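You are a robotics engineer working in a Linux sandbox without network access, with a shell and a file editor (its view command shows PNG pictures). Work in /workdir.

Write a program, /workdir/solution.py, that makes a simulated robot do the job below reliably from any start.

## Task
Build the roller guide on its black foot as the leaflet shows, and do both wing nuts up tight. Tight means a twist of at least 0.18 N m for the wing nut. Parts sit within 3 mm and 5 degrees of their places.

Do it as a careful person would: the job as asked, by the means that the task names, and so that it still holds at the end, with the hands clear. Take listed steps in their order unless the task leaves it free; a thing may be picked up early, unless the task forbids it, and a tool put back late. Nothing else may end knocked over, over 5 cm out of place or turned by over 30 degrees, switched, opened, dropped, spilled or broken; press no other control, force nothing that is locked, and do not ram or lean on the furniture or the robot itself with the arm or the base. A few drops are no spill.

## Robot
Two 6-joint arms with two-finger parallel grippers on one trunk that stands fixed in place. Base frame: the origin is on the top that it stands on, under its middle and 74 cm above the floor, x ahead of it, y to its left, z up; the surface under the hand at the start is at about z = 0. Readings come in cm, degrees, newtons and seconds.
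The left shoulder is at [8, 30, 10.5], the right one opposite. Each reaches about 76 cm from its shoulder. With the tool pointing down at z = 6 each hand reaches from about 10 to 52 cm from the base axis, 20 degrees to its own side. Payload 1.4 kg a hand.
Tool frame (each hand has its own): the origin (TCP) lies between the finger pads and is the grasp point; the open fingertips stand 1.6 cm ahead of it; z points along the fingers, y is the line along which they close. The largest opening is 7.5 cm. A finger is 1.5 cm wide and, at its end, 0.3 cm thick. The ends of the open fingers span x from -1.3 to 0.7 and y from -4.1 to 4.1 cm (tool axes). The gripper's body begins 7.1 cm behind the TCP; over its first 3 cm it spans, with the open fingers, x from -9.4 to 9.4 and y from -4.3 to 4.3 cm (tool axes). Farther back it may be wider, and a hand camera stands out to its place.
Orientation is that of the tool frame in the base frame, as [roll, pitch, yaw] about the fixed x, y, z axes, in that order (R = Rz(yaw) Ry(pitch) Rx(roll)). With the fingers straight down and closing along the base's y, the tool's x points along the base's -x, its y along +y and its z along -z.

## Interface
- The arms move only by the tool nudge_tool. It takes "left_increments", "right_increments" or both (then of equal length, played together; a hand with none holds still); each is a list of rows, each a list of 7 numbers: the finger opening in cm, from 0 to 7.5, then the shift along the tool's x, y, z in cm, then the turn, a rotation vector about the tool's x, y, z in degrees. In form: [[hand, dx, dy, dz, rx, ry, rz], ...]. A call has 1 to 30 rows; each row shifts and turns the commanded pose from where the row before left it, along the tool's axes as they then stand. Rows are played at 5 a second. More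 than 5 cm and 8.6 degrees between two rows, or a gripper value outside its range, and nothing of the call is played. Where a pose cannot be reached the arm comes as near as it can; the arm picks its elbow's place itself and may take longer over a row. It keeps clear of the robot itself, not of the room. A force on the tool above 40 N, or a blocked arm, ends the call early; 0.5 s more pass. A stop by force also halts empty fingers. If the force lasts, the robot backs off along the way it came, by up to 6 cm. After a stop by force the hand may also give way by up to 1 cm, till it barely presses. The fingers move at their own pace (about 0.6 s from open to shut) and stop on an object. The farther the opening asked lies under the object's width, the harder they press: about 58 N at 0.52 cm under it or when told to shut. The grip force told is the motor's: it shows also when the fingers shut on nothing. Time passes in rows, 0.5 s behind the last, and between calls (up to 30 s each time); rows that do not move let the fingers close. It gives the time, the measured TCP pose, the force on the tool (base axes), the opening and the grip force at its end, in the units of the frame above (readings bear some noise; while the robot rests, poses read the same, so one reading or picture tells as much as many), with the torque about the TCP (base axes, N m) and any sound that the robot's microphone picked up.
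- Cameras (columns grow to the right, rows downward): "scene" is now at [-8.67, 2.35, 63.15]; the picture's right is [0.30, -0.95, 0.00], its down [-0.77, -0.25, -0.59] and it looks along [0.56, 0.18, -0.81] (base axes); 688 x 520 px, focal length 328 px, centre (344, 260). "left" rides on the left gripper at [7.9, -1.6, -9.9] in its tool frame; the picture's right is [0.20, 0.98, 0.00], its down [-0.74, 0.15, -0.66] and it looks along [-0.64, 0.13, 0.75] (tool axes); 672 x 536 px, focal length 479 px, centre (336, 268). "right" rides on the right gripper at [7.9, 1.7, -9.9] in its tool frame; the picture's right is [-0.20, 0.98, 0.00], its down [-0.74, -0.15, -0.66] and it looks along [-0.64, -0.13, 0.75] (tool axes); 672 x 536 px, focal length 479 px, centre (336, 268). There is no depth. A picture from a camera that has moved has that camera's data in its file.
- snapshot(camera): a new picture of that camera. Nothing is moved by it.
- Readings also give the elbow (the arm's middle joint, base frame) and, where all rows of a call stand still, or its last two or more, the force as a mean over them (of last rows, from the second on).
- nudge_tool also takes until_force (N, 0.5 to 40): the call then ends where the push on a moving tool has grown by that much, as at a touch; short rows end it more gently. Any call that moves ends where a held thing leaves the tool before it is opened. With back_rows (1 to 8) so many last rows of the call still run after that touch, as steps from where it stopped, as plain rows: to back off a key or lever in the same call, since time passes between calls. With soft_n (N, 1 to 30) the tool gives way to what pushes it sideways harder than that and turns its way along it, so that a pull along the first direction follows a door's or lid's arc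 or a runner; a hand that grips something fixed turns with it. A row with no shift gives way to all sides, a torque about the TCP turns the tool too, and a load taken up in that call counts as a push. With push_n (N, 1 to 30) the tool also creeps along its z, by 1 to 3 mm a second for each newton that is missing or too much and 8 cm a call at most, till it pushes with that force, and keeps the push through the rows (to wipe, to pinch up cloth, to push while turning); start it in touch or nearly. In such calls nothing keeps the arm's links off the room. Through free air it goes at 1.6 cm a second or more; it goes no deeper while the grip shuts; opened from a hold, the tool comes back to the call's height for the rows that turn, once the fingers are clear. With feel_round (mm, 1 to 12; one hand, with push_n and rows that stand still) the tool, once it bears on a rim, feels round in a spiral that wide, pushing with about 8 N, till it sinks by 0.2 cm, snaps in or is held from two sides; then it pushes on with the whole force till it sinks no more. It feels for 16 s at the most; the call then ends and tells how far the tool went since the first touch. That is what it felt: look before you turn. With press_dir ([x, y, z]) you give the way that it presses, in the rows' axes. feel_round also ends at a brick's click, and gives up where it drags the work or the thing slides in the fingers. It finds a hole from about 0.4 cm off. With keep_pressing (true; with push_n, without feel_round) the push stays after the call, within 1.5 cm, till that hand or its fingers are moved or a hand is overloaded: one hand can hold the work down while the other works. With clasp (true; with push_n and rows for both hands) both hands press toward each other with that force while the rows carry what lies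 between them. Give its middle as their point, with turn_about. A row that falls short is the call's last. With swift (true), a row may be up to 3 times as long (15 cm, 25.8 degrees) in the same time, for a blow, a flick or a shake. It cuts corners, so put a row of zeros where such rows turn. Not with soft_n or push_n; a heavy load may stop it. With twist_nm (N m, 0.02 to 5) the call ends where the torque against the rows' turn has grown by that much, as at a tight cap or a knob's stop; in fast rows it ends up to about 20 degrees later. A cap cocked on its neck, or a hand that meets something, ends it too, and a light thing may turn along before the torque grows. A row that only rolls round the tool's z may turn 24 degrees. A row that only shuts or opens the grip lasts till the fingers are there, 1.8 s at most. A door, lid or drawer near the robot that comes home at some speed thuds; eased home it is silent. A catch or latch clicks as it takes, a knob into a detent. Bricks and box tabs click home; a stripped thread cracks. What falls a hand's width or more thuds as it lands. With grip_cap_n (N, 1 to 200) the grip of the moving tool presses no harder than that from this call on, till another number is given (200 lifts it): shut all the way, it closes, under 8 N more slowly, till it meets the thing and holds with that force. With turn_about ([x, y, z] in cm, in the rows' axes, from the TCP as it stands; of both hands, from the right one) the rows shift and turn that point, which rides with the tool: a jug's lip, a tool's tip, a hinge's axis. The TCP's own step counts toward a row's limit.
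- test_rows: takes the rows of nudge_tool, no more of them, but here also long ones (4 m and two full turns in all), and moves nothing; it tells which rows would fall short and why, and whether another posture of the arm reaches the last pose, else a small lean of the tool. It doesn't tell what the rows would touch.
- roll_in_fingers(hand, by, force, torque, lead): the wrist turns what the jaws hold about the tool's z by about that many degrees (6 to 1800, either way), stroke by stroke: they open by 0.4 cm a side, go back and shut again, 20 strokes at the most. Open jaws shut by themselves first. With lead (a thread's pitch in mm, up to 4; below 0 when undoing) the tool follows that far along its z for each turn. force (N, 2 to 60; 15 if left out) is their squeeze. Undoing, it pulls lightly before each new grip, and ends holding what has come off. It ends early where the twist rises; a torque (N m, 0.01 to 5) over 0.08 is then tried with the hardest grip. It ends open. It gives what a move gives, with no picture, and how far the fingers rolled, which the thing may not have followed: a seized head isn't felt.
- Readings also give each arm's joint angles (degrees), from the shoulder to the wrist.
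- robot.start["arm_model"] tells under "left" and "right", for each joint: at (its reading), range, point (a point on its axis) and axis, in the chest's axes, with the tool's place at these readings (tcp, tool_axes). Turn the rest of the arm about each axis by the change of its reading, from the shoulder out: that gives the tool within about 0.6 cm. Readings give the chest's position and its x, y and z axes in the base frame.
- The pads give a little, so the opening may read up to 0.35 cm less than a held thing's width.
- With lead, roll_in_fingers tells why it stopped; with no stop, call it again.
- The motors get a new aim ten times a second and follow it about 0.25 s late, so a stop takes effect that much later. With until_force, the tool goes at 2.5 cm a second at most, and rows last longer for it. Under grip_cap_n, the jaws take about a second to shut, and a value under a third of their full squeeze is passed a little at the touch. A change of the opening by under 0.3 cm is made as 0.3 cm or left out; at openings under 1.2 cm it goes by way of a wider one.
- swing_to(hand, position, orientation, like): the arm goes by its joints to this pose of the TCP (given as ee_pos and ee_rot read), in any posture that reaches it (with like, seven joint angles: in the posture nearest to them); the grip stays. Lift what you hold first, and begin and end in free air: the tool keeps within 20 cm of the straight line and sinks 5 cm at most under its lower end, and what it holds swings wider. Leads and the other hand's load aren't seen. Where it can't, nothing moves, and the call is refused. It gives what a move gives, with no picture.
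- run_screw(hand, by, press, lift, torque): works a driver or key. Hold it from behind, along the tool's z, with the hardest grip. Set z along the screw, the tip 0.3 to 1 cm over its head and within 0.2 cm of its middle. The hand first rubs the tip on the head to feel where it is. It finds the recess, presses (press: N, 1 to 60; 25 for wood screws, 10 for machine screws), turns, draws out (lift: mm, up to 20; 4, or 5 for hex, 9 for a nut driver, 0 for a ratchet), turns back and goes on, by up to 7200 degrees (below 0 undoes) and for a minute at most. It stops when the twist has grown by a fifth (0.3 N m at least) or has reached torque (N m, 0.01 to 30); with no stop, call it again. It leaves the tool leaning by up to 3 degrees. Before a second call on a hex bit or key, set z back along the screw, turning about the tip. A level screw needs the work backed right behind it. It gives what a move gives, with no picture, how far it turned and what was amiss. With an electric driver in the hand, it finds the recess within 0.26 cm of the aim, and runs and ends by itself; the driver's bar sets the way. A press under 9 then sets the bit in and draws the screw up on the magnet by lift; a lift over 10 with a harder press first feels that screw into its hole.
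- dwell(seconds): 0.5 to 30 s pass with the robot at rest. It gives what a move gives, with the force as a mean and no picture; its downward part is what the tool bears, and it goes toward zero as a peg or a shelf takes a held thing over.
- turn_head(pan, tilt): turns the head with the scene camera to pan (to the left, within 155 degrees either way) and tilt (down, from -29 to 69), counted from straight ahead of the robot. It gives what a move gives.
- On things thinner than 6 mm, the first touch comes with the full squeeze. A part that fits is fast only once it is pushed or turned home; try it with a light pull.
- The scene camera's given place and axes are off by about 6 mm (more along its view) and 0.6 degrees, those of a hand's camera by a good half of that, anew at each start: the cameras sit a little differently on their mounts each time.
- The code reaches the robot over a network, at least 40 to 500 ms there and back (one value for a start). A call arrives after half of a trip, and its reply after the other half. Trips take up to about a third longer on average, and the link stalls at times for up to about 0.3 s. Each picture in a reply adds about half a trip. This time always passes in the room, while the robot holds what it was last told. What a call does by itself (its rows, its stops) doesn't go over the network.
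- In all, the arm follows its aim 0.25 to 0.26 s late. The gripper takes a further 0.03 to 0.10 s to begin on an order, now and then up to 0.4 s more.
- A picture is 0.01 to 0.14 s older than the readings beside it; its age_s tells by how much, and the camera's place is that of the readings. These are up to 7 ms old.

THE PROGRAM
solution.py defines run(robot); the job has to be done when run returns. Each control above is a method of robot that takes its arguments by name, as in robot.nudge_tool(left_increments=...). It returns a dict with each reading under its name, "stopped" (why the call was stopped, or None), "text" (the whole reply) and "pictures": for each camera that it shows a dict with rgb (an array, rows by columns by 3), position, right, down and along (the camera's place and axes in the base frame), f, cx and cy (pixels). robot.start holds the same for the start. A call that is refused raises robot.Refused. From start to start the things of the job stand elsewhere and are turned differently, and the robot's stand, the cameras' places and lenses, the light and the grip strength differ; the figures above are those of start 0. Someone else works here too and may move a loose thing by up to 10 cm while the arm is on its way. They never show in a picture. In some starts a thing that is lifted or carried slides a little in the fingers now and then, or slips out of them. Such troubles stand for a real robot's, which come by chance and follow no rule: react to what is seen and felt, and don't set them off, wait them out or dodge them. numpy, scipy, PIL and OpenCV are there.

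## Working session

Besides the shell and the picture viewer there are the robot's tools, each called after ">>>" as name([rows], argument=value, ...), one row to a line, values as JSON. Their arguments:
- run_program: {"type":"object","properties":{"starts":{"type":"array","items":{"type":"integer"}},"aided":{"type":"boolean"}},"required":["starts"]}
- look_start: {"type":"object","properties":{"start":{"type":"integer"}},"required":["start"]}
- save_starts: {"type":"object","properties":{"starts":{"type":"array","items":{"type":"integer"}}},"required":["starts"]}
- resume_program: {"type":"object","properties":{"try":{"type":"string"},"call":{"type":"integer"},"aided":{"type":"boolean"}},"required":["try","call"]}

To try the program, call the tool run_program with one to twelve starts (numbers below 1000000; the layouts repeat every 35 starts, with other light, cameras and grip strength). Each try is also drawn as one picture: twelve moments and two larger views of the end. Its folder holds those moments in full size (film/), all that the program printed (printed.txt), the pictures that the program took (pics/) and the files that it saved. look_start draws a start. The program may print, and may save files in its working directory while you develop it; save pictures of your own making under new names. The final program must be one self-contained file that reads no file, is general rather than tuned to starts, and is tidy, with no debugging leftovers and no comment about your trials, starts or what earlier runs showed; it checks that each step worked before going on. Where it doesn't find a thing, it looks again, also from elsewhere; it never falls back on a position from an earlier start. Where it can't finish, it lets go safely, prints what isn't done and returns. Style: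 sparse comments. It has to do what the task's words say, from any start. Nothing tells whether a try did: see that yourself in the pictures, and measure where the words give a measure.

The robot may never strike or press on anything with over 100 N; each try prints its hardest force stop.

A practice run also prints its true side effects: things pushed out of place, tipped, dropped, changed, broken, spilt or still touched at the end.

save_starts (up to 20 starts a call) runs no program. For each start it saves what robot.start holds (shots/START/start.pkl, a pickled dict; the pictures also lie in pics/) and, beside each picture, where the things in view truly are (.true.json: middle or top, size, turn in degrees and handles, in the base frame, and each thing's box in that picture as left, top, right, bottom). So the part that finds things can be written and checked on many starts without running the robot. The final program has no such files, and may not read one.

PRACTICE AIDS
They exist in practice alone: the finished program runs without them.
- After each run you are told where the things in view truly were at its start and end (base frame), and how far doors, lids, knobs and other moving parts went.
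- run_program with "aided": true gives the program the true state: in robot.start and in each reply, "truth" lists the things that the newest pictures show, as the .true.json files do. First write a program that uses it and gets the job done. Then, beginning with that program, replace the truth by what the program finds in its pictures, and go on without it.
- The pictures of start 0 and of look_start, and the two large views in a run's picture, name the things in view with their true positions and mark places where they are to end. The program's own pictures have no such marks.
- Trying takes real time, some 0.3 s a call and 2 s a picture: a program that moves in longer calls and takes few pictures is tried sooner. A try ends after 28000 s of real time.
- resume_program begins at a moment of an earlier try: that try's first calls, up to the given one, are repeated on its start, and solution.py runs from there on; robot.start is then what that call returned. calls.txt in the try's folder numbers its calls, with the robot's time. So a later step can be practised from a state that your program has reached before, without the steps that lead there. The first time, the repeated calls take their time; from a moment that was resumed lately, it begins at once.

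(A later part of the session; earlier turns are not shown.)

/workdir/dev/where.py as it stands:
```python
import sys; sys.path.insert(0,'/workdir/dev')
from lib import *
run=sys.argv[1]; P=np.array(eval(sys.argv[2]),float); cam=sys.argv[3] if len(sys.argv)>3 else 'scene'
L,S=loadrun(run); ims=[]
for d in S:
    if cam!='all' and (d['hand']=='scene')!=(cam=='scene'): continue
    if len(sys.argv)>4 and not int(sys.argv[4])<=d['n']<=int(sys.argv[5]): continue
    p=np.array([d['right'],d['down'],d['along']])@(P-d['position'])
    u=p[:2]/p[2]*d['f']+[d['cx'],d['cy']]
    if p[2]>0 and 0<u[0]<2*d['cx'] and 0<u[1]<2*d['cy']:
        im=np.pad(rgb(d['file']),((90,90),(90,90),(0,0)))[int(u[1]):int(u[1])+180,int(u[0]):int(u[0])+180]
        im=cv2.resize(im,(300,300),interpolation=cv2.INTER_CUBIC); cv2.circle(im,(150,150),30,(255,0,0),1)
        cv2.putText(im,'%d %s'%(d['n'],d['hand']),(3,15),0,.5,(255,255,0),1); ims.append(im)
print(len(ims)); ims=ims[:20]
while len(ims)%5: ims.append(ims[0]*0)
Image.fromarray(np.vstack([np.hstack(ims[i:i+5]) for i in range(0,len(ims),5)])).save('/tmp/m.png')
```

```bash
cd /workdir; cat dev/src/c_belief.py dev/src/f_view.py
```

```text
# ---------------------------------------------------------------- estimation

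class Belief:
    """Mean and covariance of all that is estimated."""

    def __init__(self):
        self.mean, self.cov, self.spare = np.zeros(0), np.zeros((0, 0)), []

    def add(self, sigmas):
        n = len(self.mean)
        self.mean = np.pad(self.mean, (0, len(sigmas)))
        self.cov = np.pad(self.cov, (0, len(sigmas)))
        part = slice(n, len(self.mean))
        self.loosen(part, sigmas)
        return part

    def loosen(self, part, sigmas):
        self.cov[part, part] += np.diag(np.square(sigmas))

    def fade(self, part, kept, sigmas):
        """Keep a share of a part and make up the rest with fresh noise."""
        kept = np.ones(len(sigmas)) * kept
        self.mean[part] *= kept
        self.cov[part] *= kept[:, None]
        self.cov[:, part] *= kept
        self.loosen(part, np.sqrt(1 - kept ** 2) * sigmas)

    def linearised(self, pose_of):
        """A pose that depends on the state, and its derivative."""
        n = len(self.mean)
        poses = pose_of(self.mean + np.vstack([np.zeros(n), 1e-5 * np.eye(n)]))
        return poses[0], gap(poses[1:], poses[0]).T / 1e-5

    def spread(self, pose_of):
        pose, H = self.linearised(pose_of)
        return pose, H @ self.cov @ H.T

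    def update(self, pose_of, fit):
        prior = self.mean
        for _ in range(3):
            pose, H = self.linearised(pose_of)
            PH = self.cov @ H.T
            gain = PH @ np.linalg.inv(np.eye(6) + fit.information @ H @ PH)
            miss = H @ (self.mean - prior) - gap(pose, fit.pose)
            self.mean = prior + gain @ (fit.pull + fit.information @ miss)
        self.cov = self.cov - gain @ fit.information @ PH.T
        self.cov = (self.cov + self.cov.T) / 2

    def redefine(self, part, pose_of):
        """Let a part stand for the error of another pose; gives that pose."""
        pose, H = self.linearised(pose_of)
        G = np.eye(len(self.mean))
        G[part] = H
        self.cov = G @ self.cov @ G.T
        self.mean[part] = 0
        return pose


class Body:
    """A thing with its pose in the frame of its holder: the table (None), an arm or another thing."""

    def __init__(self, belief, kind, pose, sigmas, holder=None, trust=0.0):
        self.belief, self.kind, self.trust = belief, kind, trust
        self.failures, self.turned, self.tight, self.tested = 0, 0.0, False, False
        self.width = self.seat = None
        self.part = belief.spare.pop() if belief.spare else belief.add(np.zeros(6))
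        self.reset(pose, sigmas, holder)

    @property
    def shape(self):
        return SHAPES[self.kind]

    def local(self, state=None):
        state = self.belief.mean if state is None else state
        return self.origin @ small(state[..., self.part])

    def pose(self, state=None):
        return self.holder.pose(state) @ self.local(state) if self.holder else self.local(state)

    def middle(self):
        return apply(self.pose(), self.shape.middle[None])[0]

    def hand_to(self, holder):
        self.origin = self.belief.redefine(self.part, lambda state: inverse(holder.pose(state)) @ self.pose(state)
                                           if holder else self.pose(state))
        self.holder = holder

    def reframe(self, change):
        """Describe the same thing in another frame in which it looks alike."""
        self.origin = self.belief.redefine(self.part, lambda state: self.local(state) @ change)

    def reset(self, pose, sigmas, holder=None):
        self.origin, self.holder = pose, holder
        self.belief.fade(self.part, 0, np.zeros(6))
        self.loosen(sigmas)

    def noise(self, sigmas):
        """The covariance of shifts and turns that are told in the holder's axes, one by one or as rows."""
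        local = self.local()
        pivot = frame(PAD if isinstance(self.holder, Kinematics) else local[:3, 3])
        rows = np.diag(sigmas) if np.ndim(sigmas) == 1 else sigmas
        root = gap(pivot @ small(1e-3 * rows) @ inverse(pivot) @ local, local) / 1e-3
        return root.T @ root

    def loosen(self, sigmas):
        self.belief.cov[self.part, self.part] += self.noise(sigmas)


def slack(across, up=0.01, tilt=0.1, yaw=0.0):
    """Uncertainty of a standing thing, with the angles in degrees."""
    return np.array([across, across, up, tilt * DEG, tilt * DEG, yaw * DEG])


# ---------------------------------------------------------------- pictures

SEARCH_TOLERANCES = (7.0, 3.5, 1.8)


def sample(image, pixels):
    flat = np.asarray(pixels, np.float32).reshape(len(pixels), -1, 2)
    values = cv2.remap(image, flat, None, cv2.INTER_LINEAR, borderMode=cv2.BORDER_REPLICATE)
    return values.reshape(pixels.shape[:-1] + image.shape[2:])


class Picture:
    def __init__(self, data):
        axes = np.array([data["right"], data["down"], data["along"]]).T
        self.pose = frame(data["position"], turn(turn_vector(axes)))
        self.focal, self.centre = data["f"], np.array([data["cx"], data["cy"]]) - 0.5
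        self.rgb = np.asarray(data["rgb"], np.float32)[..., :3]
        self.size = np.array(self.rgb.shape[1::-1])
        smooth = cv2.GaussianBlur(self.rgb, (0, 0), 0.8)
        self.slopes = [cv2.Sobel(smooth, -1, dx, 1 - dx, ksize=1, scale=0.5) for dx in (1, 0)]
        level = cv2.GaussianBlur(smooth.mean(2), (0, 0), 3)
        self.faint = 1.0 + 0.008 * level
        log = np.log(smooth + 6)
        self.colour = np.dstack([log[..., 0] - log[..., 1], log[..., 2] - log[..., 1], log[..., 1]])
        self.wood = self.wood_colour()
        self.edge_maps, self.tints = {}, {}

    def wood_colour(self):
        """Log colour (red and blue over green, and green) of the table in this light."""
        pixels = np.mgrid[:self.size[0]:4, :self.size[1]:4].reshape(2, -1).T
        colours = self.colour[pixels[:, 1], pixels[:, 0]]
        red, blue, light = colours.T
        woody = (red - blue > 0.1) & (red < 0.22) & (blue > -0.3) & (light > 4.3)
        near = norm(self.on_plane(pixels, 0) - (25, 0, 0)) < 40
        for chosen in (woody & near, woody):
            if chosen.sum() > 300:
                return np.median(colours[chosen], 0)
        return np.array([0.08, -0.15, 5.1])

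    def tint(self, name):
        """How well each pixel has a colour, from 0 to 1."""
        if name in self.tints:
            return self.tints[name]
        red, blue, light = np.moveaxis(self.colour - self.wood, -1, 0)
        margins = {"orange": lambda: np.minimum(red - 0.19, -blue - 0.05),
                   "gold": lambda: np.minimum(-blue - 0.13, 0.27 - red),
                   "blue": lambda: blue - red - 0.5,
                   "black": lambda: np.minimum(0.5 - blue + red, np.minimum(-light - 0.3, blue) / 2),
                   "grey": lambda: np.minimum(0.55 - blue + red, np.minimum(0.16 - red, blue + 0.18))}
        return self.tints.setdefault(name, np.clip(0.5 + 10 * margins[name](), 0, 1).astype(np.float32))

    def edge_map(self, tolerance):
        """Nearness to an edge, for eight directions of its normal."""
        if tolerance not in self.edge_maps:
            gx, gy = self.slopes
            xx, yy, xy = (gx * gx).sum(2), (gy * gy).sum(2), (gx * gy).sum(2)
            strength = np.sqrt(np.hypot(xx - yy, 2 * xy)) / self.faint
            angle = np.arctan2(2 * xy, xx - yy) / 2
            u, v = np.meshgrid(*map(np.arange, self.size))
            here, step = np.dstack([u, v]), np.dstack([np.cos(angle), np.sin(angle)])
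            crest = (strength > 1.2) & (strength >= np.maximum(sample(strength, here + step),
                                                               sample(strength, here - step)))
            maps = []
            for k in range(8):
                edges = crest & (np.abs(wrap(angle - k * np.pi / 8, np.pi)) < 0.3)
                maps.append(cv2.distanceTransform((~edges).astype(np.uint8), cv2.DIST_L2, 3))
            for t in SEARCH_TOLERANCES:
                near = np.exp(-np.square(np.minimum(maps, 50) / t))
                self.edge_maps[t] = near - 0.5 * near.mean(0)
        return self.edge_maps[tolerance]

    def on_plane(self, pixels, height):
        """Where rays meet a level plane, going by the camera's given pose."""
        rays = self.rays(pixels) @ self.pose[:3, :3].T
        return self.pose[:3, 3] + rays * (height - self.pose[2, 3]) / np.minimum(rays[..., 2:], -0.01)

    def project(self, points):
        """Pixels of points in the camera's frame."""
        return self.centre + self.focal * points[..., :2] / np.maximum(points[..., 2:], 0.5)

    def rays(self, pixels):
        flat = (np.asarray(pixels) - self.centre) / self.focal
        return np.concatenate([flat, np.ones_like(flat[..., :1])], -1)

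    def inside(self, pixels, margin=3):
        return np.all((pixels > margin) & (pixels < self.size - 1 - margin), -1)

    def contrast(self, pixels, normals):
        """Strength of an edge across each normal, 1 being just noticeable."""
        gx, gy = (sample(slope, pixels) for slope in self.slopes)
        nx, ny = normals[..., :1], normals[..., 1:]
        across, along = norm(gx * nx + gy * ny), norm(gy * nx - gx * ny)
        return np.maximum(across - 0.8 * along, 0) / sample(self.faint, pixels)

    def find_edges(self, outline, reach, tint=None):
        """Distance along each normal to the likeliest edge, and its strength. At a border the tint should end."""
        steps, normals = np.arange(-reach - 1, reach + 1.01, 0.5), outline.normals[:, None]
        lines = outline.pixels[:, None] + normals * steps[:, None]
        strength = sum(self.contrast(lines + k * normals[..., ::-1] * (1, -1), normals) for k in (-1, 0, 1)) / 3
        a, b, c = strength[:, :-2], strength[:, 1:-1], strength[:, 2:]
        merit = np.sqrt(b) * np.exp(-(steps[1:-1] / reach) ** 2) * (b > a) * (b >= c)
        if tint is not None:
            drop = sample(tint, lines - 2 * normals) - sample(tint, lines + 2 * normals)
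            merit *= 1 + 4 * outline.border[:, None] * drop[:, 1:-1].clip(0)
        best = np.arange(len(lines)), merit.argmax(1)
        a, b, c = a[best], b[best], c[best]
        distance = steps[1:-1][best[1]] + 0.25 * (a - c) / np.minimum(a - 2 * b + c, -1e-6)
        return distance.clip(-reach - 1, reach + 1), b * (merit[best] > 0)


class Outline:
    """What the camera can see of a shape at a pose in the camera's frame."""

    def __init__(self, picture, shape, pose, screens):
        self.picture = picture
        points, spans, outward, plain, border = shape.outline(inverse(pose)[:3, 3])
        seen = apply(pose, points)
        pixels = picture.project(seen)
        along = picture.project(apply(pose, points + 0.01 * spans)) - pixels
        weights = 100 * norm(along) * plain
        shown = picture.inside(pixels) & (seen[:, 2] > 2)
        for solid, to_solid in screens:
            shown[shown] = ~solid.hides(apply(to_solid, seen[shown]), to_solid[:3, 3], 0.03)
        self.share = weights[shown].sum() / max(weights.sum(), 1e-9)
        normals = unit(along)[:, ::-1] * (1, -1)
        out = picture.project(apply(pose, points + 0.01 * outward)) - pixels
        normals *= np.where((normals * out).sum(1) < 0, -1, 1)[:, None]
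        self.points, self.spans, self.pixels = points[shown], spans[shown], pixels[shown]
        self.normals, self.weights, self.border = normals[shown], weights[shown], border[shown]
        self.length = self.weights.sum()

    def offsets(self, poses):
        moved = self.picture.project(apply(poses, self.points)) - self.pixels
        return (moved * self.normals).sum(-1)

    def agreement(self):
        distance, strength = self.picture.find_edges(self, 2.0)
        hit = np.exp(-(distance / 1.6) ** 2) * np.clip(strength - 0.3, 0, 1)
        return hit @ self.weights / self.length


def search(picture, shape, expected, cov, tint, rng, count=4000):
    """The likeliest poses, with their merits, among those that a covariance allows."""
    outline = Outline(picture, shape, expected, [])
    if outline.length < 30:
        return []
    chosen = np.searchsorted(np.cumsum(outline.weights), (np.arange(64) + 0.5) / 64 * outline.length)
    points, spans = outline.points[chosen], outline.spans[chosen]
    inner = shape.skin[rng.integers(len(shape.skin), size=16)]
    values, vectors = np.linalg.eigh(cov)
    root = vectors * np.sqrt(values.clip(0))
    J = outline.offsets(expected @ small(1e-3 * root.T)).T[chosen] / 1e-3
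    _, motions, basis = np.linalg.svd(J / 8, full_matrices=False)
    root = root @ basis.T
    tries = 1.4 * rng.standard_normal((count, 6)) * (motions > 1)
    for tolerance in SEARCH_TOLERANCES:
        poses = expected @ small(tries @ root.T)
        pixels = picture.project(apply(poses, points))
        along = picture.project(apply(poses, points + spans)) - pixels
        bins = np.round(np.arctan2(along[..., 0], -along[..., 1]) / np.pi * 8).astype(int) % 8
        u, v = np.moveaxis(pixels.round().clip(0, picture.size - 1).astype(int), -1, 0)
        edges = np.where(picture.inside(pixels), picture.edge_map(tolerance)[bins, v, u], 0.2).mean(1)
        colour = sample(tint, picture.project(apply(poses, inner))).mean(1)
        merits = edges * (0.3 + np.minimum(colour, 0.7)) - 0.004 * (tries ** 2).sum(1)
        order = np.argsort(-merits)
        best = []
        while len(order) and len(best) < 16:
            best.append(order[0])
            order = order[norm((tries[order] - tries[order[0]]) * motions) > tolerance]
        jitter = np.minimum(0.6 * tolerance / (motions + 1e-6), 0.7) * (motions > 0.5)
        tries = np.repeat(tries[best], count // 64, 0)
        tries += jitter * rng.standard_normal(tries.shape)
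    return [(merits[i], poses[i]) for i in best[:3]]


class Fit:
    """A shape's pose in the camera's frame, drawn from a guess toward the picture's edges."""

    def __init__(self, picture, shape, expected, cov, screens, guess=None, tint=None, reaches=(5, 3, 2)):
        shift = np.zeros(6) if guess is None else gap(guess, expected)
        self.pose, self.score, self.length, self.share, self.surprise = expected, 0.0, 0.0, 0.0, 0.0
        steps = small(1e-4 * np.eye(6))
        for reach in reaches:
            pose = expected @ small(shift)
            outline = Outline(picture, shape, pose, screens)
            if outline.length < 30:
                return
            distance, strength = picture.find_edges(outline, reach, tint)
            trust = outline.weights * np.clip(strength / 2 - 0.25, 0, 1)
            trust *= min(1 / 6, 120 / outline.length) / max(0.7, reach / 4) ** 2
            # A seventh unknown lets the whole outline swell, as blur and glare make it do.
            J = np.c_[outline.offsets(pose @ steps).T / 1e-4, np.ones(len(trust))]
            wanted = distance + J[:, :6] @ shift
            wide = np.diag(np.full(7, 0.3 ** 2))
            wide[:6, :6] = cov
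            answer = np.r_[shift, 0]
            for scale in (reach / 1.5, reach / 2.5, reach / 3.5):
                weights = trust / (1 + ((wanted - J @ answer) / scale) ** 2)
                info = J.T @ (J * weights[:, None])
                answer = wide @ np.linalg.solve(np.eye(7) + info @ wide, J.T @ (weights * wanted))
            shift = answer[:6]
        self.pose = expected @ small(shift)
        self.information = info[:6, :6] - np.outer(info[6, :6], info[6, :6]) / (info[6, 6] + 0.3 ** -2)
        self.pull = J[:, :6].T @ (weights * (wanted - J @ answer))
        self.surprise = np.sqrt(max(shift @ self.pull, 0))
        outline = Outline(picture, shape, self.pose, screens)
        self.length, self.share = outline.length, outline.share
        self.score = outline.agreement() if outline.length >= 30 else 0.0


# ---------------------------------------------------------------- seeing

TINTS = {"foot": "black", "axle": "grey", "washer": "gold", "bush": "orange", "roller": "orange",
         "spacer": "grey", "rail": "grey", "nut": "grey", "stand": "blue", "board": "blue", "tray": "blue",
         "jaws": "black", "leaflet": "grey"}
GUESSED, SURE = 0.01, 3.0
PLATE = box((-9.6, 1.0), (-6.8, 6.8), (-9.3, -6.6))


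class View(Picture):
    """A hand camera's picture, with the arm's posture."""

    def __init__(self, reply, arm):
        super().__init__(reply["pictures"][arm.name])
        self.arm, self.q, self.opening = arm, arm.q, arm.opening

    def camera(self, state=None):
        return self.arm.true(self.q, state) @ self.arm.camera_mount(state)

    def relative(self, body):
        """The body's pose in the camera's frame, as a function of the state."""
        if body.holder is self.arm:
            return lambda state: inverse(self.arm.camera_mount(state)) @ body.local(state)
        return lambda state: inverse(self.camera(state)) @ body.pose(state)

    def jaw(self, side, state=None):
        return inverse(self.arm.camera_mount(state)) @ frame(side * self.opening / 2 * Y)

    def gripper(self):
        """The gripper's solids, each with the camera's pose in its frame."""
        return [(PLATE, self.arm.camera_mount())] + [(solid, inverse(self.jaw(side)))
                                                     for side in FINGERS for solid in FINGERS[side]]

    def screens(self, body, bodies):
        """The solids that may hide a body."""
        if body.kind == "jaws":
            return []
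        screens, state = self.gripper(), self.arm.belief.mean
        middle = apply(self.relative(body)(state), body.shape.middle[None])[0]
        to_camera = inverse(self.camera())
        for other in bodies:
            if other is not body and other.trust > GUESSED:
                pose = self.relative(other)(state) if other.holder is self.arm else to_camera @ other.pose()
                centre = apply(pose, other.shape.middle[None])[0]
                nearest = middle * np.clip(centre @ middle / (middle @ middle), 0, 1)
                if norm(centre - nearest) < body.shape.radius + other.shape.radius:
                    screens += [(solid, inverse(pose)) for solid in other.shape.solids]
        return screens

    def measure(self, body, bodies, drift=np.zeros(6)):
        """The best fit of a body around its expected pose, from which it may have drifted."""
        expected, cov = body.belief.spread(self.relative(body))
        cov = cov + body.noise(drift)
        screens = self.screens(body, bodies)
        outline = Outline(self, body.shape, expected, [])
        guesses = [expected]
        if outline.length > 30:
            J = outline.offsets(expected @ small(1e-4 * np.eye(6))).T / 1e-4
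            if np.average(((J @ cov) * J).sum(1), weights=outline.weights) > 2.0 ** 2:
                guesses += self.candidates(body, expected, cov)
        fits = [Fit(self, body.shape, expected, cov, screens, guess, self.tint(TINTS[body.kind])) for guess in guesses]
        return max(fits, key=lambda fit: fit.score * min(1, fit.length / 150) - 0.004 * fit.surprise ** 2)

    def candidates(self, body, expected, cov):
        rng, tint = np.random.default_rng(0), self.tint(TINTS[body.kind])
        yaws, count = [0.0], 4000
        if cov[5, 5] > (25 * DEG) ** 2:
            yaws, count = np.arange(-90, 90, 15) * DEG, 1500
            narrow = np.diag([1, 1, 1, 1, 1, 6 * DEG / np.sqrt(cov[5, 5])])
            cov = narrow @ cov @ narrow
        found = []
        for yaw in yaws:
            back = np.kron(np.eye(2), turn(-yaw * Z))
            found += search(self, body.shape, expected @ hinge(2, yaw), back @ cov @ back.T, tint, rng, count)
        return [pose for _, pose in sorted(found, key=lambda entry: -entry[0])[:4]]
```

```bash
cd /workdir; for r in runs/02[1-9]_start* runs/03*_start*; do n=$(grep -c "STOP.*held thing left" $r/say.txt 2>/dev/null); m=$(grep -c " shut " $r/say.txt 2>/dev/null); [ "$m" -gt 3 ] && echo -n "${r#runs/}:$n/$m  "; done; echo; for r in runs/02[1-9]_start* runs/03*_start*; do grep -B40 "STOP.*held thing left" $r/say.txt 2>/dev/null | grep -E "plan |STOP|in hand|shut" | grep -v replan | cut -c1-90 | sed "s|^|${r#runs/} |"; done | head -70
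```

```text
022_start0:0/5  022_start10:0/17  022_start15:0/6  022_start17:0/18  022_start2:0/18  022_start21:0/9  022_start28:0/20  022_start3:0/17  022_start32:0/8  022_start33:0/9  022_start4:2/16  022_start9:0/17  026_start0:0/18  026_start10:0/17  026_start12:0/8  026_start14:0/18  026_start15:0/17  026_start17:0/24  026_start21:0/19  026_start3:0/17  026_start30:0/20  026_start32:0/18  026_start33:0/19  026_start4:0/19  035_start11:0/18  035_start13:0/18  035_start27:0/17  035_start28:0/20  035_start29:0/16  035_start31:2/21  035_start47:0/8  035_start50:0/18  035_start52:0/18  035_start6:0/18  035_start68:0/18  
022_start4 345  516 plan spacer [36.106  3.231  1.6  ] left cost 0.4 tilt 0 goal [24.434 23.743  5.06
022_start4 350  523 shut 1.20 [ 0.54 -0.88  1.55]
022_start4 352  525 in hand [ 0.358 -0.057  1.605  0.187 -0.549  0.048]
022_start4 362  537 plan rail [47.173 10.888  0.595] left cost 0.9 tilt nan goal [30.681 24.605  4.83
022_start4 369  547 shut 3.07 [-2.53  1.1   2.19]
022_start4 370  549 STOP stopped in row 5 (left hand): the held thing left the tool; the commanded po
022_start4 383  569 plan rail [47.399 10.968  0.6  ] left cost 1.7 tilt 0 goal [30.688 24.617  4.839]
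022_start4 391  591 shut 3.07 [-0.7  -0.22  2.17]
022_start4 393  592 in hand [ 1.474 -0.237 -1.847 -0.039  0.144  0.005]
022_start4 394  598 STOP stopped in row 19 (left hand): the held thing left the tool; the commanded p
035_start31 701 1371 plan rail [28.939  7.799  0.6  ] left cost 12.3 tilt 10 goal [32.217  6.613  4.8 
035_start31 704 1407 plan rail [ 38.438 -34.147   0.6  ] right cost 2.7 tilt 10 goal [32.183  6.461  4
035_start31 726 1456 shut 3.08 [-0.34  0.    3.37]
035_start31 727 1457 STOP stopped in row 6 (right hand): the held thing left the tool; the commanded p
035_start31 731 1463 plan rail [ 38.858 -33.28    0.597] right cost 1.9 tilt 10 goal [33.169  7.823  4
035_start31 736 1470 shut 3.08 [ 1.23 -0.35  3.01]
035_start31 738 1472 in hand [ 0.799  0.013  0.349 -0.155 -0.108 -0.219]
035_start31 739 1475 STOP stopped in row 6 (right hand): the held thing left the tool; the commanded pbash: [: : integer expected
bash: [: : integer expected
bash: [: : integer expected
bash: [: : integer expected
bash: [: : integer expected
```

```bash
cd /workdir; grep -vE "   (see|ask|aim|rival) " runs/035_start47/say.txt | cut -c1-260 | awk '$1>=150' | grep -vE "wound|miss|spotted" | head -40; grep survey runs/035_start47/say.txt | head -1; cd dev; python where.py /workdir/runs/035_start47 "(9.8,19.8,1.4)" all 0 470
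```

```text
151  289 at grasp [1.643 0.32  1.224]
152  290 shut 1.28 [-0.89  1.11  2.03]
154  292 in hand [ 2.285 -1.221  2.254 -0.397 -0.716  0.01 ]
161  307 sunk [0. 0.] [ 1.1  1.5 48.6 -0.9 -0.6] [-2.81  3.4  -0.95]
166  312 TRUE bush [-3.57 -0.04  3.3 ] tilt 0 yaw 20.0 foot [29.7, 4.3] 78.00
166  312 plan bush [53.41  -0.147  1.4  ] left cost 1.0 tilt 30 goal [30.027  5.162  4.006]
168  317 replan left cost 1.0 tilt 30 goal [30.054  5.132  4.006]
172  324 at grasp [ 0.205  0.248 -1.429]
173  326 shut 1.28 [-1.54  1.    0.48]
175  328 in hand [ 1.087 -0.671 -1.166  0.026  0.156  0.   ]
185  349 sunk [0. 0.] [-1.6 -2.3 56.9 -0.2  0.7] [-1.73  1.57  3.59]
186  352    stirred 1.30 [-2.1 -2.  56.5 -0.   0.5]
187  355    stirred 1.80 [-0.3 -1.  49.  -1.  -0.3]
192  361 TRUE bush [0.  0.  3.3] tilt 0 yaw 108.0 foot [29.7, 4.3] 78.00
192  361 SETBACK no bush was seen
202  380 survey lea(66,-2)3.0 foo(30,5)3.0 bus(30,5)3.0 bus(29,2)3.0 was(29,2)3.0 was(31,9)3.0 was(30,5)3.0 axl(29,2)3.0 axl(31,9)3.0 axl(30,5)3.0 sta(52,32)0.7 boa(38,34)0.7 tra(36,-16)0.7 spa(36,-18)0.0 spa(36,-13)0.0 rol(16,-9)0.9 rai(51,-21)0.7 rol(41,17)0
202  380 SETBACK no bush was seen
208  395 survey lea(66,-2)3.0 foo(30,5)3.0 bus(30,5)3.0 bus(29,2)3.0 was(29,2)3.0 was(31,9)3.0 was(30,5)3.0 axl(29,2)3.0 axl(31,9)3.0 axl(30,5)3.0 tra(36,-15)1.0 spa(36,-18)0.0 spa(36,-13)0.0 sta(52,32)0.6 boa(38,34)0.6 rai(51,-21)0.9 rol(26,-18)0.9 rol(41,17)
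208  395 SETBACK no bush was seen
216  412 survey lea(66,-2)3.0 foo(30,5)3.0 bus(30,5)3.0 bus(29,2)3.0 was(29,2)3.0 was(31,9)3.0 was(30,5)3.0 axl(29,2)3.0 axl(31,9)3.0 axl(30,5)3.0 sta(52,32)0.7 boa(38,34)0.7 tra(36,-16)0.7 spa(36,-18)0.0 spa(36,-13)0.0 rol(16,-9)0.9 rai(51,-21)0.7 rol(41,17)0
243  459 plan bush [10.163 20.496  1.4  ] left cost 10.0 tilt 30 goal [30.733  8.692  4.017]
296  473 replan right cost 12.7 tilt 35 goal [30.728  8.686  4.014]
329  568 replan left cost 11.9 tilt 30 goal [30.594  8.64   4.012]
450  634 replan left cost 16.0 tilt 35 goal [30.593  8.639  4.011]
451  697 SETBACK the left arm was stopped: left hand out of reach, approached as far as the arm can
635  701 plan bush [10.001 20.52   1.403] right cost 24.2 tilt 50 goal [30.593  8.639  4.011]
656  790 replan left cost 18.3 tilt 30 goal [30.597  8.634  4.008]
798  853 replan left cost 23.3 tilt 35 goal [30.598  8.633  4.008]
799  916 SETBACK the left arm was stopped: left hand out of reach, approached as far as the arm can
809  920 plan bush [ 9.992 20.501  1.405] right cost 23.1 tilt 50 goal [30.598  8.633  4.008]
845  982 replan left cost 24.6 tilt 30 goal [30.598  8.632  4.007]
857 1049 replan right cost 23.2 tilt 50 goal [30.599  8.631  4.007]
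882 1112 replan left cost 24.7 tilt 30 goal [30.6    8.63   4.007]
894 1172 replan right cost 23.2 tilt 50 goal [30.599  8.63   4.006]
894 1172 SETBACK the bush could not be approached
1009 1557 SETBACK no bush was seen
1011 1567 cpu 534.18
 12   27 survey lea(66,-0)1.0 tra(36,-15)1.0 spa(36,-18)0.0 spa(36,-13)0.0 sta(52,32)0.6 boa(38,34)0.6 foo(30,5)1.0 rai(51,-21)0.9 bus(53,-0)0.9 bus(22,18)0.9 rol(41,17)0.9 rol(26,-18)0.9 nut(49,11)0.9 rol(16,-9)0.9 spa(28,-25)0.9 nut(38,-23)0.8 spa(29,-36)0.5 was(35,34)0.4 was(35,39)0.4 was(36,29)0.4 axl(51,27)0.3 axl(53,36)0.2 axl(52,32)0.2
17
```

View /tmp/m.png

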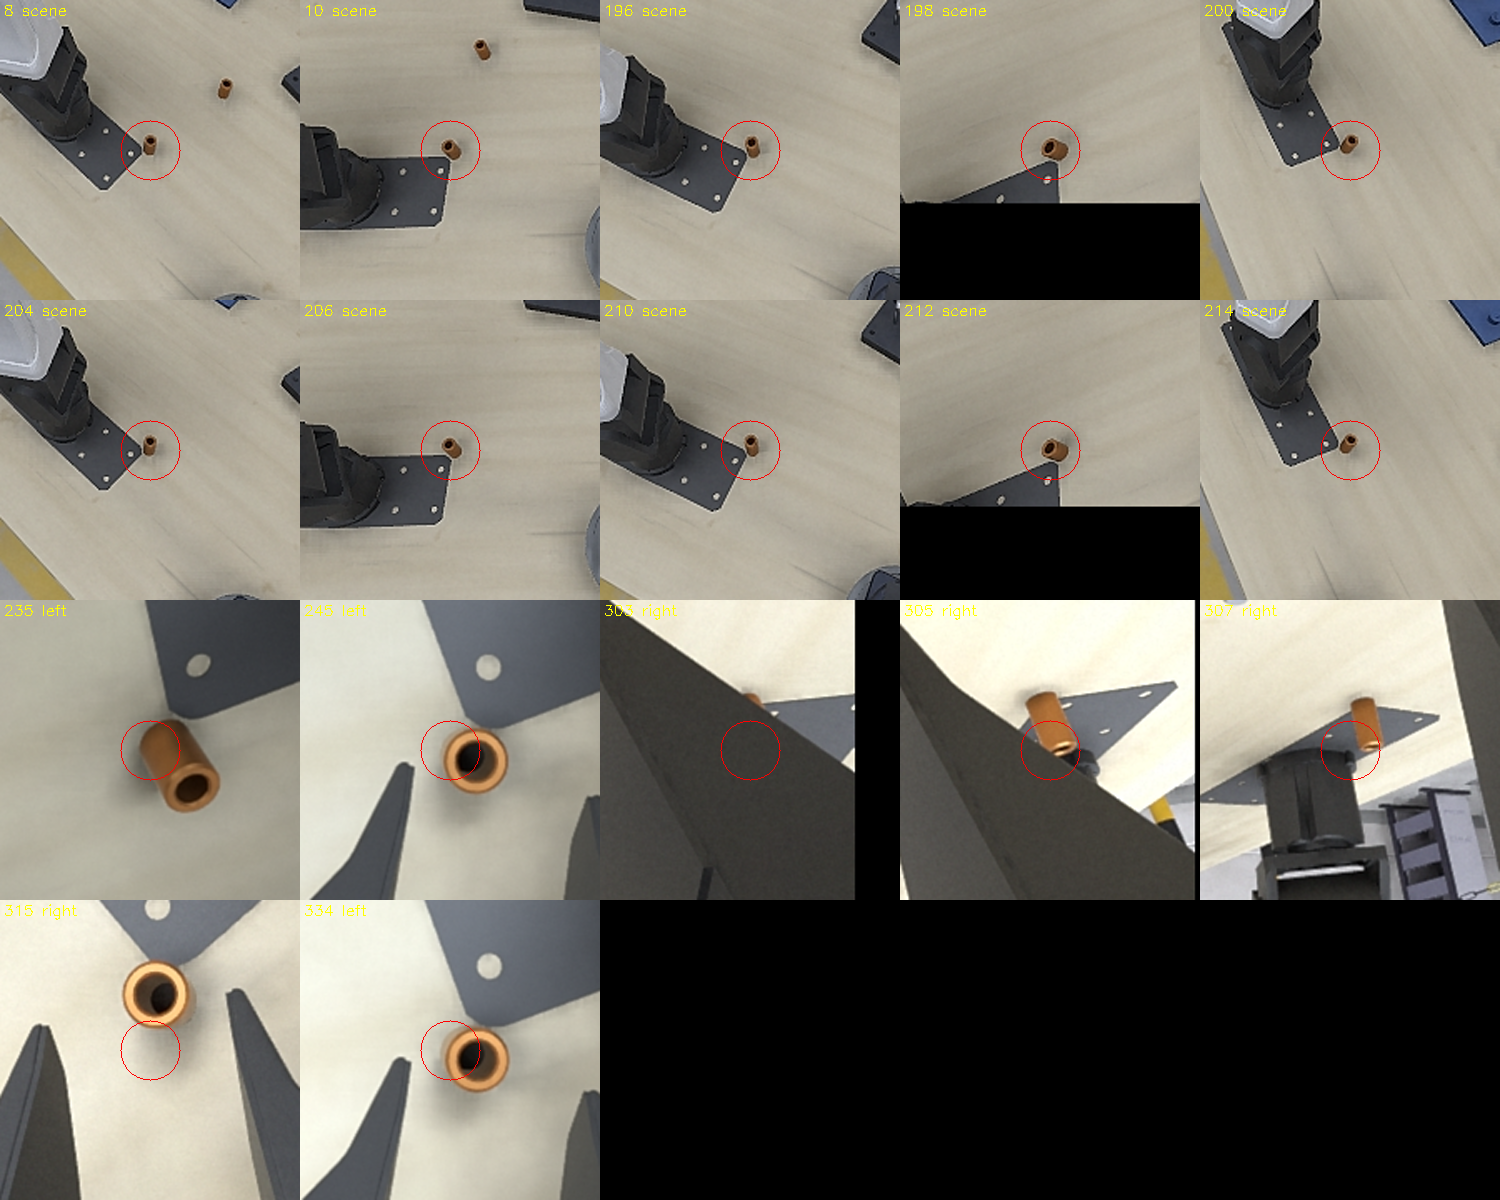

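```bash
cd /workdir; cat dev/src/g_space.py dev/src/i_plan.py; cat dev/x12.py | head -60
```

```text
# ---------------------------------------------------------------- room to move

HAND = [box((-10.0, 1.2), (-5.2, 5.2), (-12.5, -6.7)), rod(3.6, -20, -9, -4.45, sides=12)]
CAMERA = Solid(list(itertools.product((-1.9, 1.9), (-1.9, 1.9), (-3.0, 0.4))))
STALK = box((0, 7.9), (-2.8, 2.8), (-13.5, -10.0))
ARM_BASE = [box((-3.8, 3.8), (-10, 10), (0, 0.5)), rod(4, 0, 10.5, sides=12)]
POLE = [rod(5.5, 0, 0.8, sides=12), Solid(circle(3.3, 0, sides=12), circle(3.3, 50, -16, sides=12))]
TRUNK = POLE[0].skin(1.5)
COLUMN = np.vstack([solid.skin(1.5) for solid in ARM_BASE + [rod(4.5, 10, 40, sides=12)]])
BACKDROP = np.vstack([Solid(leaflet(0), [(18, y, 0) for y in (-21.4, 21.4)]).skin(1.2),
                      np.mgrid[17:18, -80:81:3, 0:52:3].reshape(3, -1).T])
PAD = np.array([0.05, 0, 1.2])
SNUG = 0.8
# The robot keeps balls on the hand (x, y, z, radius) off capsules on itself (two ends, radius).
GUARD_BALLS = np.array([(x, side * y, z, radius) for side in (-1, 1) for x, y, z, radius in (
    (-0.1, 3.8, 0.5, 1.8), (0.2, 5.6, -5.1, 1.8), (-3.6, 2.3, -4.8, 4.9), (-8.2, 5.3, -6.2, 2.3))]
    + [(-2.6, 0, -10, 5.3), (-4.6, 0, -8.4, 6.2), (-4.4, 0, -18.4, 4.8)])
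GUARD_POLE = [((3, 0, 2.8), (-12.7, 0, 39.3), 1.3), ((-0.6, 0, 0), (-0.6, 0, -1), 5.5)]
GUARD_BASE = [((-0.2, 0, -6.4), (-0.2, 0, 4.3), 4.9), ((0.4, -7.6, -3.4), (0.4, 7.6, -3.4), 3.2)]
GUARD_UPPER_ARM = [((-0.7, 0, -1.4), (-0.1, 0, 1.5), 3.6), ((-0.1, 0, 1.5), (-4.2, 0, 25.7), 3.7)]


def finger_corners(opening):
    return np.vstack([solid.corners + side * opening / 2 * Y for side in FINGERS for solid in FINGERS[side]]
                     + [(0, side * opening / 2, 1.6) for side in FINGERS])


def hand_corners(arm, opening):
    return np.vstack([finger_corners(opening), apply(arm.nominal_mount, CAMERA.corners)]
                     + [solid.corners for solid in HAND])


def limbs(arm, q):
    """Middles of balls, 5 cm in radius, that cover the upper arm and then the forearm and wrist."""
    chain = arm.chain(q)
    shoulder, elbow, wrist, knuckle = (T[..., None, :3, 3] for T in chain[1:5])
    shares = np.linspace(0, 1, 7)[:, None]
    return np.concatenate([shoulder + shares * (elbow - shoulder), elbow + shares * (wrist - elbow), knuckle,
                           apply(chain[4], -6 * X[None])], -2)


def arm_clouds(arm, q, opening):
    """Clouds of points whose hulls cover an arm from its base plate to its finger tips."""
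    tool, balls = arm.true(q), limbs(arm, q)
    ball = 5 * unit(np.array(list(itertools.product((-1, 0, 1), repeat=3))))
    hand = [solid.corners + side * opening / 2 * Y for side in FINGERS for solid in FINGERS[side]]
    hand += [solid.corners for solid in HAND + [STALK]] + [apply(arm.nominal_mount, CAMERA.corners)]
    return ([solid.corners + arm.base * (1, 1, 0) for solid in ARM_BASE] + [apply(tool, points) for points in hand]
            + [np.vstack([a + ball, b + ball]) for a, b in zip(balls, balls[1:])])


def self_gap(arm, q):
    """For each posture, how far the arm is from where the robot would stop it as too near to itself."""
    def nearest(points, radii, capsules):
        gaps = []
        for a, b, radius in capsules:
            span, off = np.subtract(b, a), points - a
            gaps.append(norm(off - np.clip(off @ span / (span @ span), 0, 1)[..., None] * span) - radius - radii)
        return np.min(gaps, (0, -1))

    chain, camera = arm.chain(q), arm.nominal_mount[:3, 3] * (1.1, 1.2, 1.08)
    balls = np.concatenate([apply(chain[6], np.vstack([GUARD_BALLS[:, :3], camera])),
                            apply(chain[4], np.array([(-7.7, 0, 1.9)]))], -2)
    radii = np.r_[GUARD_BALLS[:, 3], 2.2, 3.3]
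    return np.min([nearest(balls, radii, GUARD_POLE), nearest(limbs(arm, q)[..., 7:14, :], 4.5, GUARD_POLE),
                   nearest(balls - arm.base, radii, GUARD_BASE), nearest(balls - arm.base * (1, -1, 1), radii, GUARD_BASE),
                   nearest(apply(inverse(chain[1]), balls), radii, GUARD_UPPER_ARM)], 0) - arm.shyness


def hand_distance(arm, points, opening):
    """Distance from the hand to points in the tool's frame; the fingers may come nearer than the rest."""
    mirrored = points.copy()
    mirrored[..., 1] = np.abs(points[..., 1]) - opening / 2
    return np.min([solid.distance(mirrored) + 0.65 for solid in FINGERS[1]]
                  + [solid.distance(points) for solid in HAND + [STALK]]
                  + [CAMERA.distance(apply(inverse(arm.nominal_mount), points))], 0)


def clearance(arm, q, opening, obstacles):
    """For each posture, the least gap between the arm and the table, itself or the obstacles' points."""
    tools, balls, corners = arm.true(q), limbs(arm, q)[:, 4:], hand_corners(arm, opening)
    gaps = np.min([apply(tools, corners[corners[:, 2] < -4])[..., 2].min(1), balls[..., 2].min(1) - 6,
                   self_gap(arm, q)], 0)
    tall = KDTree(obstacles[obstacles[:, 2] > 4])
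    for k, tool in enumerate(tools):
        points = apply(inverse(tool), obstacles)
        points = points[norm(points - (-2, 0, -9)) < 17]
        gaps[k] = hand_distance(arm, points, opening).min(initial=gaps[k])
        gaps[k] = min(gaps[k], tall.query(balls[k])[0].min() - 5)
    return gaps


def route(arm, start, goal, opening, obstacles, height=8.0):
    """A joint path to a posture that rises over all that stands on the table."""
    t = np.linspace(0, 1, 41)[1:, None]
    across = np.clip((t - 0.15) / 0.7, 0, 1)
    bump = np.sin(np.pi / 2 * np.clip(np.minimum(t, 1 - t) / 0.25, 0, 1))
    straight = start + (goal - start) * across ** 2 * (3 - 2 * across)
    corners = hand_corners(arm, opening)
    if arm.load:
        corners = np.vstack([corners, apply(arm.load.local(), arm.load.shape.corners)])
    ends = np.array([start, goal])
    places, room = arm.true(ends)[:, :2, 3], clearance(arm, ends, opening, obstacles)
    best, best_margin = straight, -np.inf
    detours = itertools.product((0, 4, 8, 13, 20, 30, 45), (0, 20, 45))
    for lift, fold in sorted(detours, key=lambda detour: detour[0] + 1.2 * detour[1]):
        path = straight + bump * DEG * np.array([0, -lift - 0.8 * fold, fold, -0.5 * fold, 0, 0])
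        path = path.clip(np.minimum(arm.low + DEG, ends.min(0)), np.maximum(arm.high - DEG, ends.max(0)))
        tools = arm.true(path)
        away = norm(tools[:, None, :2, 3] - places)
        wrists = apply(inverse(arm.chain(path)[0]) @ arm.chain(path)[4], np.zeros((1, 3)))[..., 0]
        margin = (apply(tools, corners)[..., 2].min(1) - np.minimum(height, 2.5 * away.min(1))).min()
        margin -= 99 * (wrists.min() < 5)
        if margin > best_margin:
            wanted = np.minimum(1.5, (room - 0.3 + 0.2 * away).min(1))
            margin = min(margin, (clearance(arm, path[::2], opening, obstacles) - wanted[::2]).min())
        if margin > best_margin:
            best, best_margin = path, margin
        if margin >= 0:
            break
    return best, best_margin


# ---------------------------------------------------------------- choosing grasps

# A seat's heights: the top of its pin, the narrow mouth, where the part is let go and where it rests.
Seat = namedtuple("Seat", "kind x top mouth release rest")
SEATS = ([Seat("axle", x, FOOT_TOP, FOOT_TOP, 0.45, 0.4) for x in SOCKETS]
         + [Seat("washer", x, 5.8, 5.8, 4.4, 1.6) for x in SOCKETS]
         + [Seat("bush", x, 5.8, 5.8, 4.0, 1.9) for x in SOCKETS]
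         + [Seat("roller", x, 5.8, 4.7, 3.4, 1.9) for x in SOCKETS]
         + [Seat("spacer", x, STUD_TOP, STUD_TOP, 5.0, 1.6) for x in STUDS]
         + [Seat("rail", 0.0, STUD_TOP, STUD_TOP, 4.8, 4.8)]
         + [Seat("nut", x, STUD_TOP, STUD_TOP, 6.1, 6.0) for x in STUDS])
# For each part: how high on it the pads lie, how much higher for a leaning hand, and its width there.
GRIPS = {"axle": (3.7, 1.0, 0.8), "washer": (-0.2, 0, 2.4), "bush": (1.3, 0.9, 1.4), "roller": (1.0, 0.9, 3.2),
         "spacer": (1.6, 1.0, 1.3), "rail": (0.9, 0, 3.0), "nut": (0.55, 0, 1.3)}
OVER_PINS, NUT_OPENING = 7.6, 5.0
PRESS, TWIST = 20.0, 0.55
SPINS = np.arange(0, 360, 15) * DEG
TILTS = np.r_[-65:45:5, 45:66:2.5] * DEG
STROKE_TILTS = np.array([0, 6, -6, 12, -12]) * DEG
Transfer = namedtuple("Transfer", "cost arm flip grasp width opening goal relay")
Stroke = namedtuple("Stroke", "ease tilt low high")


def upright(pose):
    return lean(pose) < 45 * DEG


def flips(kind, pose):
    """The frames in which a part looks alike; a lying tube can be stood on either end."""
    if kind not in ROUND or upright(pose):
        return [np.eye(4)]
    return [np.eye(4), frame(SHAPES[kind].corners[:, 2].max() * Z) @ hinge(0, np.pi)]


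def at_rest(kind, pose):
    """The pose in which a part settles that is let go just over the table."""
    rest, axis = (np.eye(4), 0) if upright(pose) else (postures(kind)[-1][0], 2)
    settled = hinge(2, np.arctan2(*pose[1::-1, axis]) - np.arctan2(*rest[1::-1, axis])) @ rest
    middle = SHAPES[kind].middle[None]
    return frame((apply(pose, middle) - apply(settled, middle))[0] * (1, 1, 0)) @ settled


def flat_washer(kind, pose):
    """Whether a part is so thin and lies so that the finger tips must touch what it lies on."""
    return kind == "washer" and pose[2, 3] < FOOT_TOP + 0.05


def grasps(kind, pose, tilt, along):
    """Tool poses in a part's frame that pinch it with level jaws and tilted fingers; and the width."""
    height, higher, width = GRIPS[kind]
    spins = SPINS if kind in ROUND else np.array([0, np.pi])
    if not upright(pose):
        spins = np.arctan2(-pose[2:3, 1], -pose[2:3, 0]) + np.pi * (tilt > 0)
        tilt += np.pi / 2 - np.pi * (tilt > 0)
        if kind == "nut":
            height, width = 1.3, 3.2
    height += higher * np.clip(abs(tilt) / (15 * DEG) - 2.3, 0, 1.1)
    tools = pose @ frame((along, 0, height)) @ pointing(spins, tilt) @ frame(-PAD)
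    floor = apply(pose, SHAPES[kind].corners)[:, 2].min() + 0.13
    if kind == "washer":
        floor = floor - 0.15 if flat_washer(kind, pose) else 0
    lift = (floor - apply(tools, finger_corners(width))[..., 2].min(1)).clip(0)
    return inverse(pose) @ raised(tools, lift)[lift < 0.7], width


def above(tools, height):
    """Tool poses higher up, and drawn back the more, the more they lean."""
    return frame(height * (Z - 0.25 * tools[..., :3, 2] * (1, 1, 0))) @ tools


def awkwardness(arm, q):
    """A cost for postures that twist the wrist or lie near the end of a joint's range."""
    room = arm.room(q)
    costs = (q[..., 4] / (60 * DEG)) ** 2 + (q[..., 5] / (120 * DEG)) ** 2 + (2 - room / (6 * DEG)).clip(0) ** 2
    return np.where(room > 2.5 * DEG, costs, np.inf)


def cheapest(arm, stages, opening, obstacles, doubt=0.0, bound=np.inf):
    """Of several ways, each a row of tool poses from low to high, the index and cost of the best.

    Doubt shuffles them.
    """
    best = None
    if stages.size:
        q = arm.reach(stages)
        costs = awkwardness(arm, q).max(1) + doubt * np.random.default_rng(int(100 * doubt)).random(len(q))
        for k in np.argsort(costs):
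            if costs[k] >= bound:
                break
            space = clearance(arm, q[k], opening, obstacles).min()
            cost = costs[k] + 1.5 * max(2.2 - space, 0) ** 2 + 10 * max(SNUG - space, 0)
            if space > -0.3 and cost < bound and (self_gap(arm, q[k]).min() > 1.5 or arm.permits(q[k, -1], q[k, 0])):
                best, bound = k, cost
    return best, bound


def seat_poses(foot, seat):
    """The poses in which a part may be let go at its seat."""
    return foot @ standing(seat.x, 0, seat.release) @ hinge(2, SPINS[::12] if seat.kind == "rail" else SPINS)


def putting(goals, grasp):
    """For each goal, the tool's poses at it, part way up and clear of the pins."""
    heights = np.outer(np.maximum(OVER_PINS - goals[:, 2, 3], 2.5), (0, 0.4, 1))
    return raised((goals @ grasp)[:, None], heights)


def turning(arm, foot, x, height, yaws, tilt):
    """The postures that hold a nut at a height on a stud, with the hand at some yaws."""
    place = apply(foot, np.array([(x, 0, height + GRIPS["nut"][0])]))[0]
    return arm.reach(frame(place) @ pointing(yaws, tilt) @ frame(-PAD))


def plan_stroke(arm, foot, x, obstacles, tilts, least):
    """The tilt with which a hand can give the nut on a stud half a turn, and its least and greatest yaw."""
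    stud = apply(foot, x * X[None])[0] - arm.base
    bearing = np.arctan2(stud[1], stud[0])
    yaws, best = bearing + np.arange(-130, 131, 5) * DEG, None
    for tilt in tilts if norm(stud[:2]) < 48 else ():
        q, higher = (turning(arm, foot, x, height, yaws, tilt) for height in (6.2, 7.4))
        ease = np.minimum(arm.room(q), arm.room(higher)) / (8 * DEG)
        free = ease > 0
        space = np.minimum(clearance(arm, q[free], NUT_OPENING, obstacles),
                           self_gap(arm, q + arm.pushing(q, PAD, -PRESS * Z))[free])
        ease[free] = np.minimum(ease[free], 0.4 + 2 * (space - SNUG))
        windows = np.lib.stride_tricks.sliding_window_view(ease, 38).min(1).clip(max=0.8)
        k = np.argmax(windows - 0.02 * np.abs(yaws[:len(windows)] + np.pi / 2 - bearing))
        if windows[k] > (best.ease + 0.1 if best else least):
            spare = np.argmin(np.r_[ease[k:], 0] > min(least, 0.3)) - 1
            best = Stroke(windows[k], tilt, yaws[k], yaws[k + spare])
        if best and best.ease > 0.7:
            break
    return best


def best_transfer(arms, kind, pose, goals, obstacles, doubt=0.0, bound=np.inf):
    """The best way to take a part from a pose to one of its goals, or None.

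    Each arm comes with the cost of putting it to work and the tilts that it may use.
    """
    def slant(tilt):
        return abs(tilt) if upright(pose) == upright(goals[0]) else max(abs(tilt), np.pi / 2 - abs(tilt))

    best = None
    options = [(switch + (slant(tilt) / (40 * DEG)) ** 2 + abs(along) / 2 + 2 * (play < 1), arm, tilt, along, play)
               for arm, switch, tilts in arms for tilt in tilts if slant(tilt) < 66 * DEG for play in (1.6, 0.8)
               for along in ((0, 2, -2) if kind == "rail" else (0,))]
    options.sort(key=lambda option: option[0])
    for (cost, arm, tilt, along, play), flip in itertools.product(options, flips(kind, pose)):
        if cost >= bound:
            break
        holds, width = grasps(kind, pose @ flip, tilt, along)
        tools = pose @ flip @ holds
        k, taking = cheapest(arm, np.stack([tools, above(tools, 2), above(tools, 5)], 1), width + play,
                             obstacles[arm], doubt, bound - cost)
        if k is not None:
            j, giving = cheapest(arm, putting(goals, holds[k]), width + 1.4, obstacles[arm], 0, bound - cost - taking)
            if j is not None:
                bound = cost + taking + giving
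                best = Transfer(bound, arm, flip, holds[k], width, width + play, goals[j], False)
    return best


_insert = Job.insert
def _ins(self, arm, seat):
    part, spin = arm.load, self.spin_for(arm, seat)
    holes = lambda: apply(part.local(), spots)
    place = lambda: (inverse(self.seat_pose(seat, spin, 0)) @ part.pose())[:3, 3]
    tool = lambda height: self.seat_pose(seat, spin, height) @ inverse(part.local())
    def check():
        view = self.look(arm)
        self.track(view, part, SLID, wary=True)
        self.check_foot(view)
    def fl():
        W = turn((heading(self.seat_pose(seat, spin, 0)) - tool_yaw(arm.pose())) * Z)
        return ' '.join('%.1f' % x for x in 10 * W @ place())
    spots = np.zeros((1, 3))
    self.travel(arm, arm.reach(tool(max(seat.top + 1.8, OVER_PINS))))
    trials = [(0, 0, 3), (.3, 0, 3), (-.3, 0, 3), (0, .3, 3), (0, -.3, 3), (.3, 0, 1.5), (-.3, 0, 1.5), (0, .3, 1.5), (0, -.3, 1.5), (.2, .1, 5), (-.2, -.1, 5)]
    for a, b, down in trials:
        check()
        if place()[2] > seat.top + 4:
            self.move(arm, arm.line(tool(seat.top + 3)), 1.5)
        arm.edge_to(arm.lowered(arm.reach(tool(seat.mouth)), holes(), seat.top + 1.3))
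        check()
        shift = np.r_[a, b, 0] @ turn(-tool_yaw(arm.pose()) * Z)
        arm.aim_at(holes(), apply(self.seat_pose(seat, spin, seat.mouth), spots) + shift, 0.08)
        self.move(arm, arm.lowered(arm.q, holes(), max(seat.mouth - 0.6, seat.release)), 0.3)
        log = [fl()]
        for side in (1.2, 1.8, 2.4, 3.0, 3.6):
            if place()[2] < seat.mouth - 0.5: break
            arm.stir(holes()[0], down, side)
            log.append(fl())
        say('TRIAL', a, b, down, ' | '.join(log))
        self.move(arm, arm.line(tool(seat.top + 1.3)), 0.8)
    raise KeyboardInterrupt
Job.insert = _ins
_build = Job.build
def _b(self):
    try: _build(self)
    except KeyboardInterrupt: pass
Job.build = _b
Job.stand_clear = lambda self: None
```

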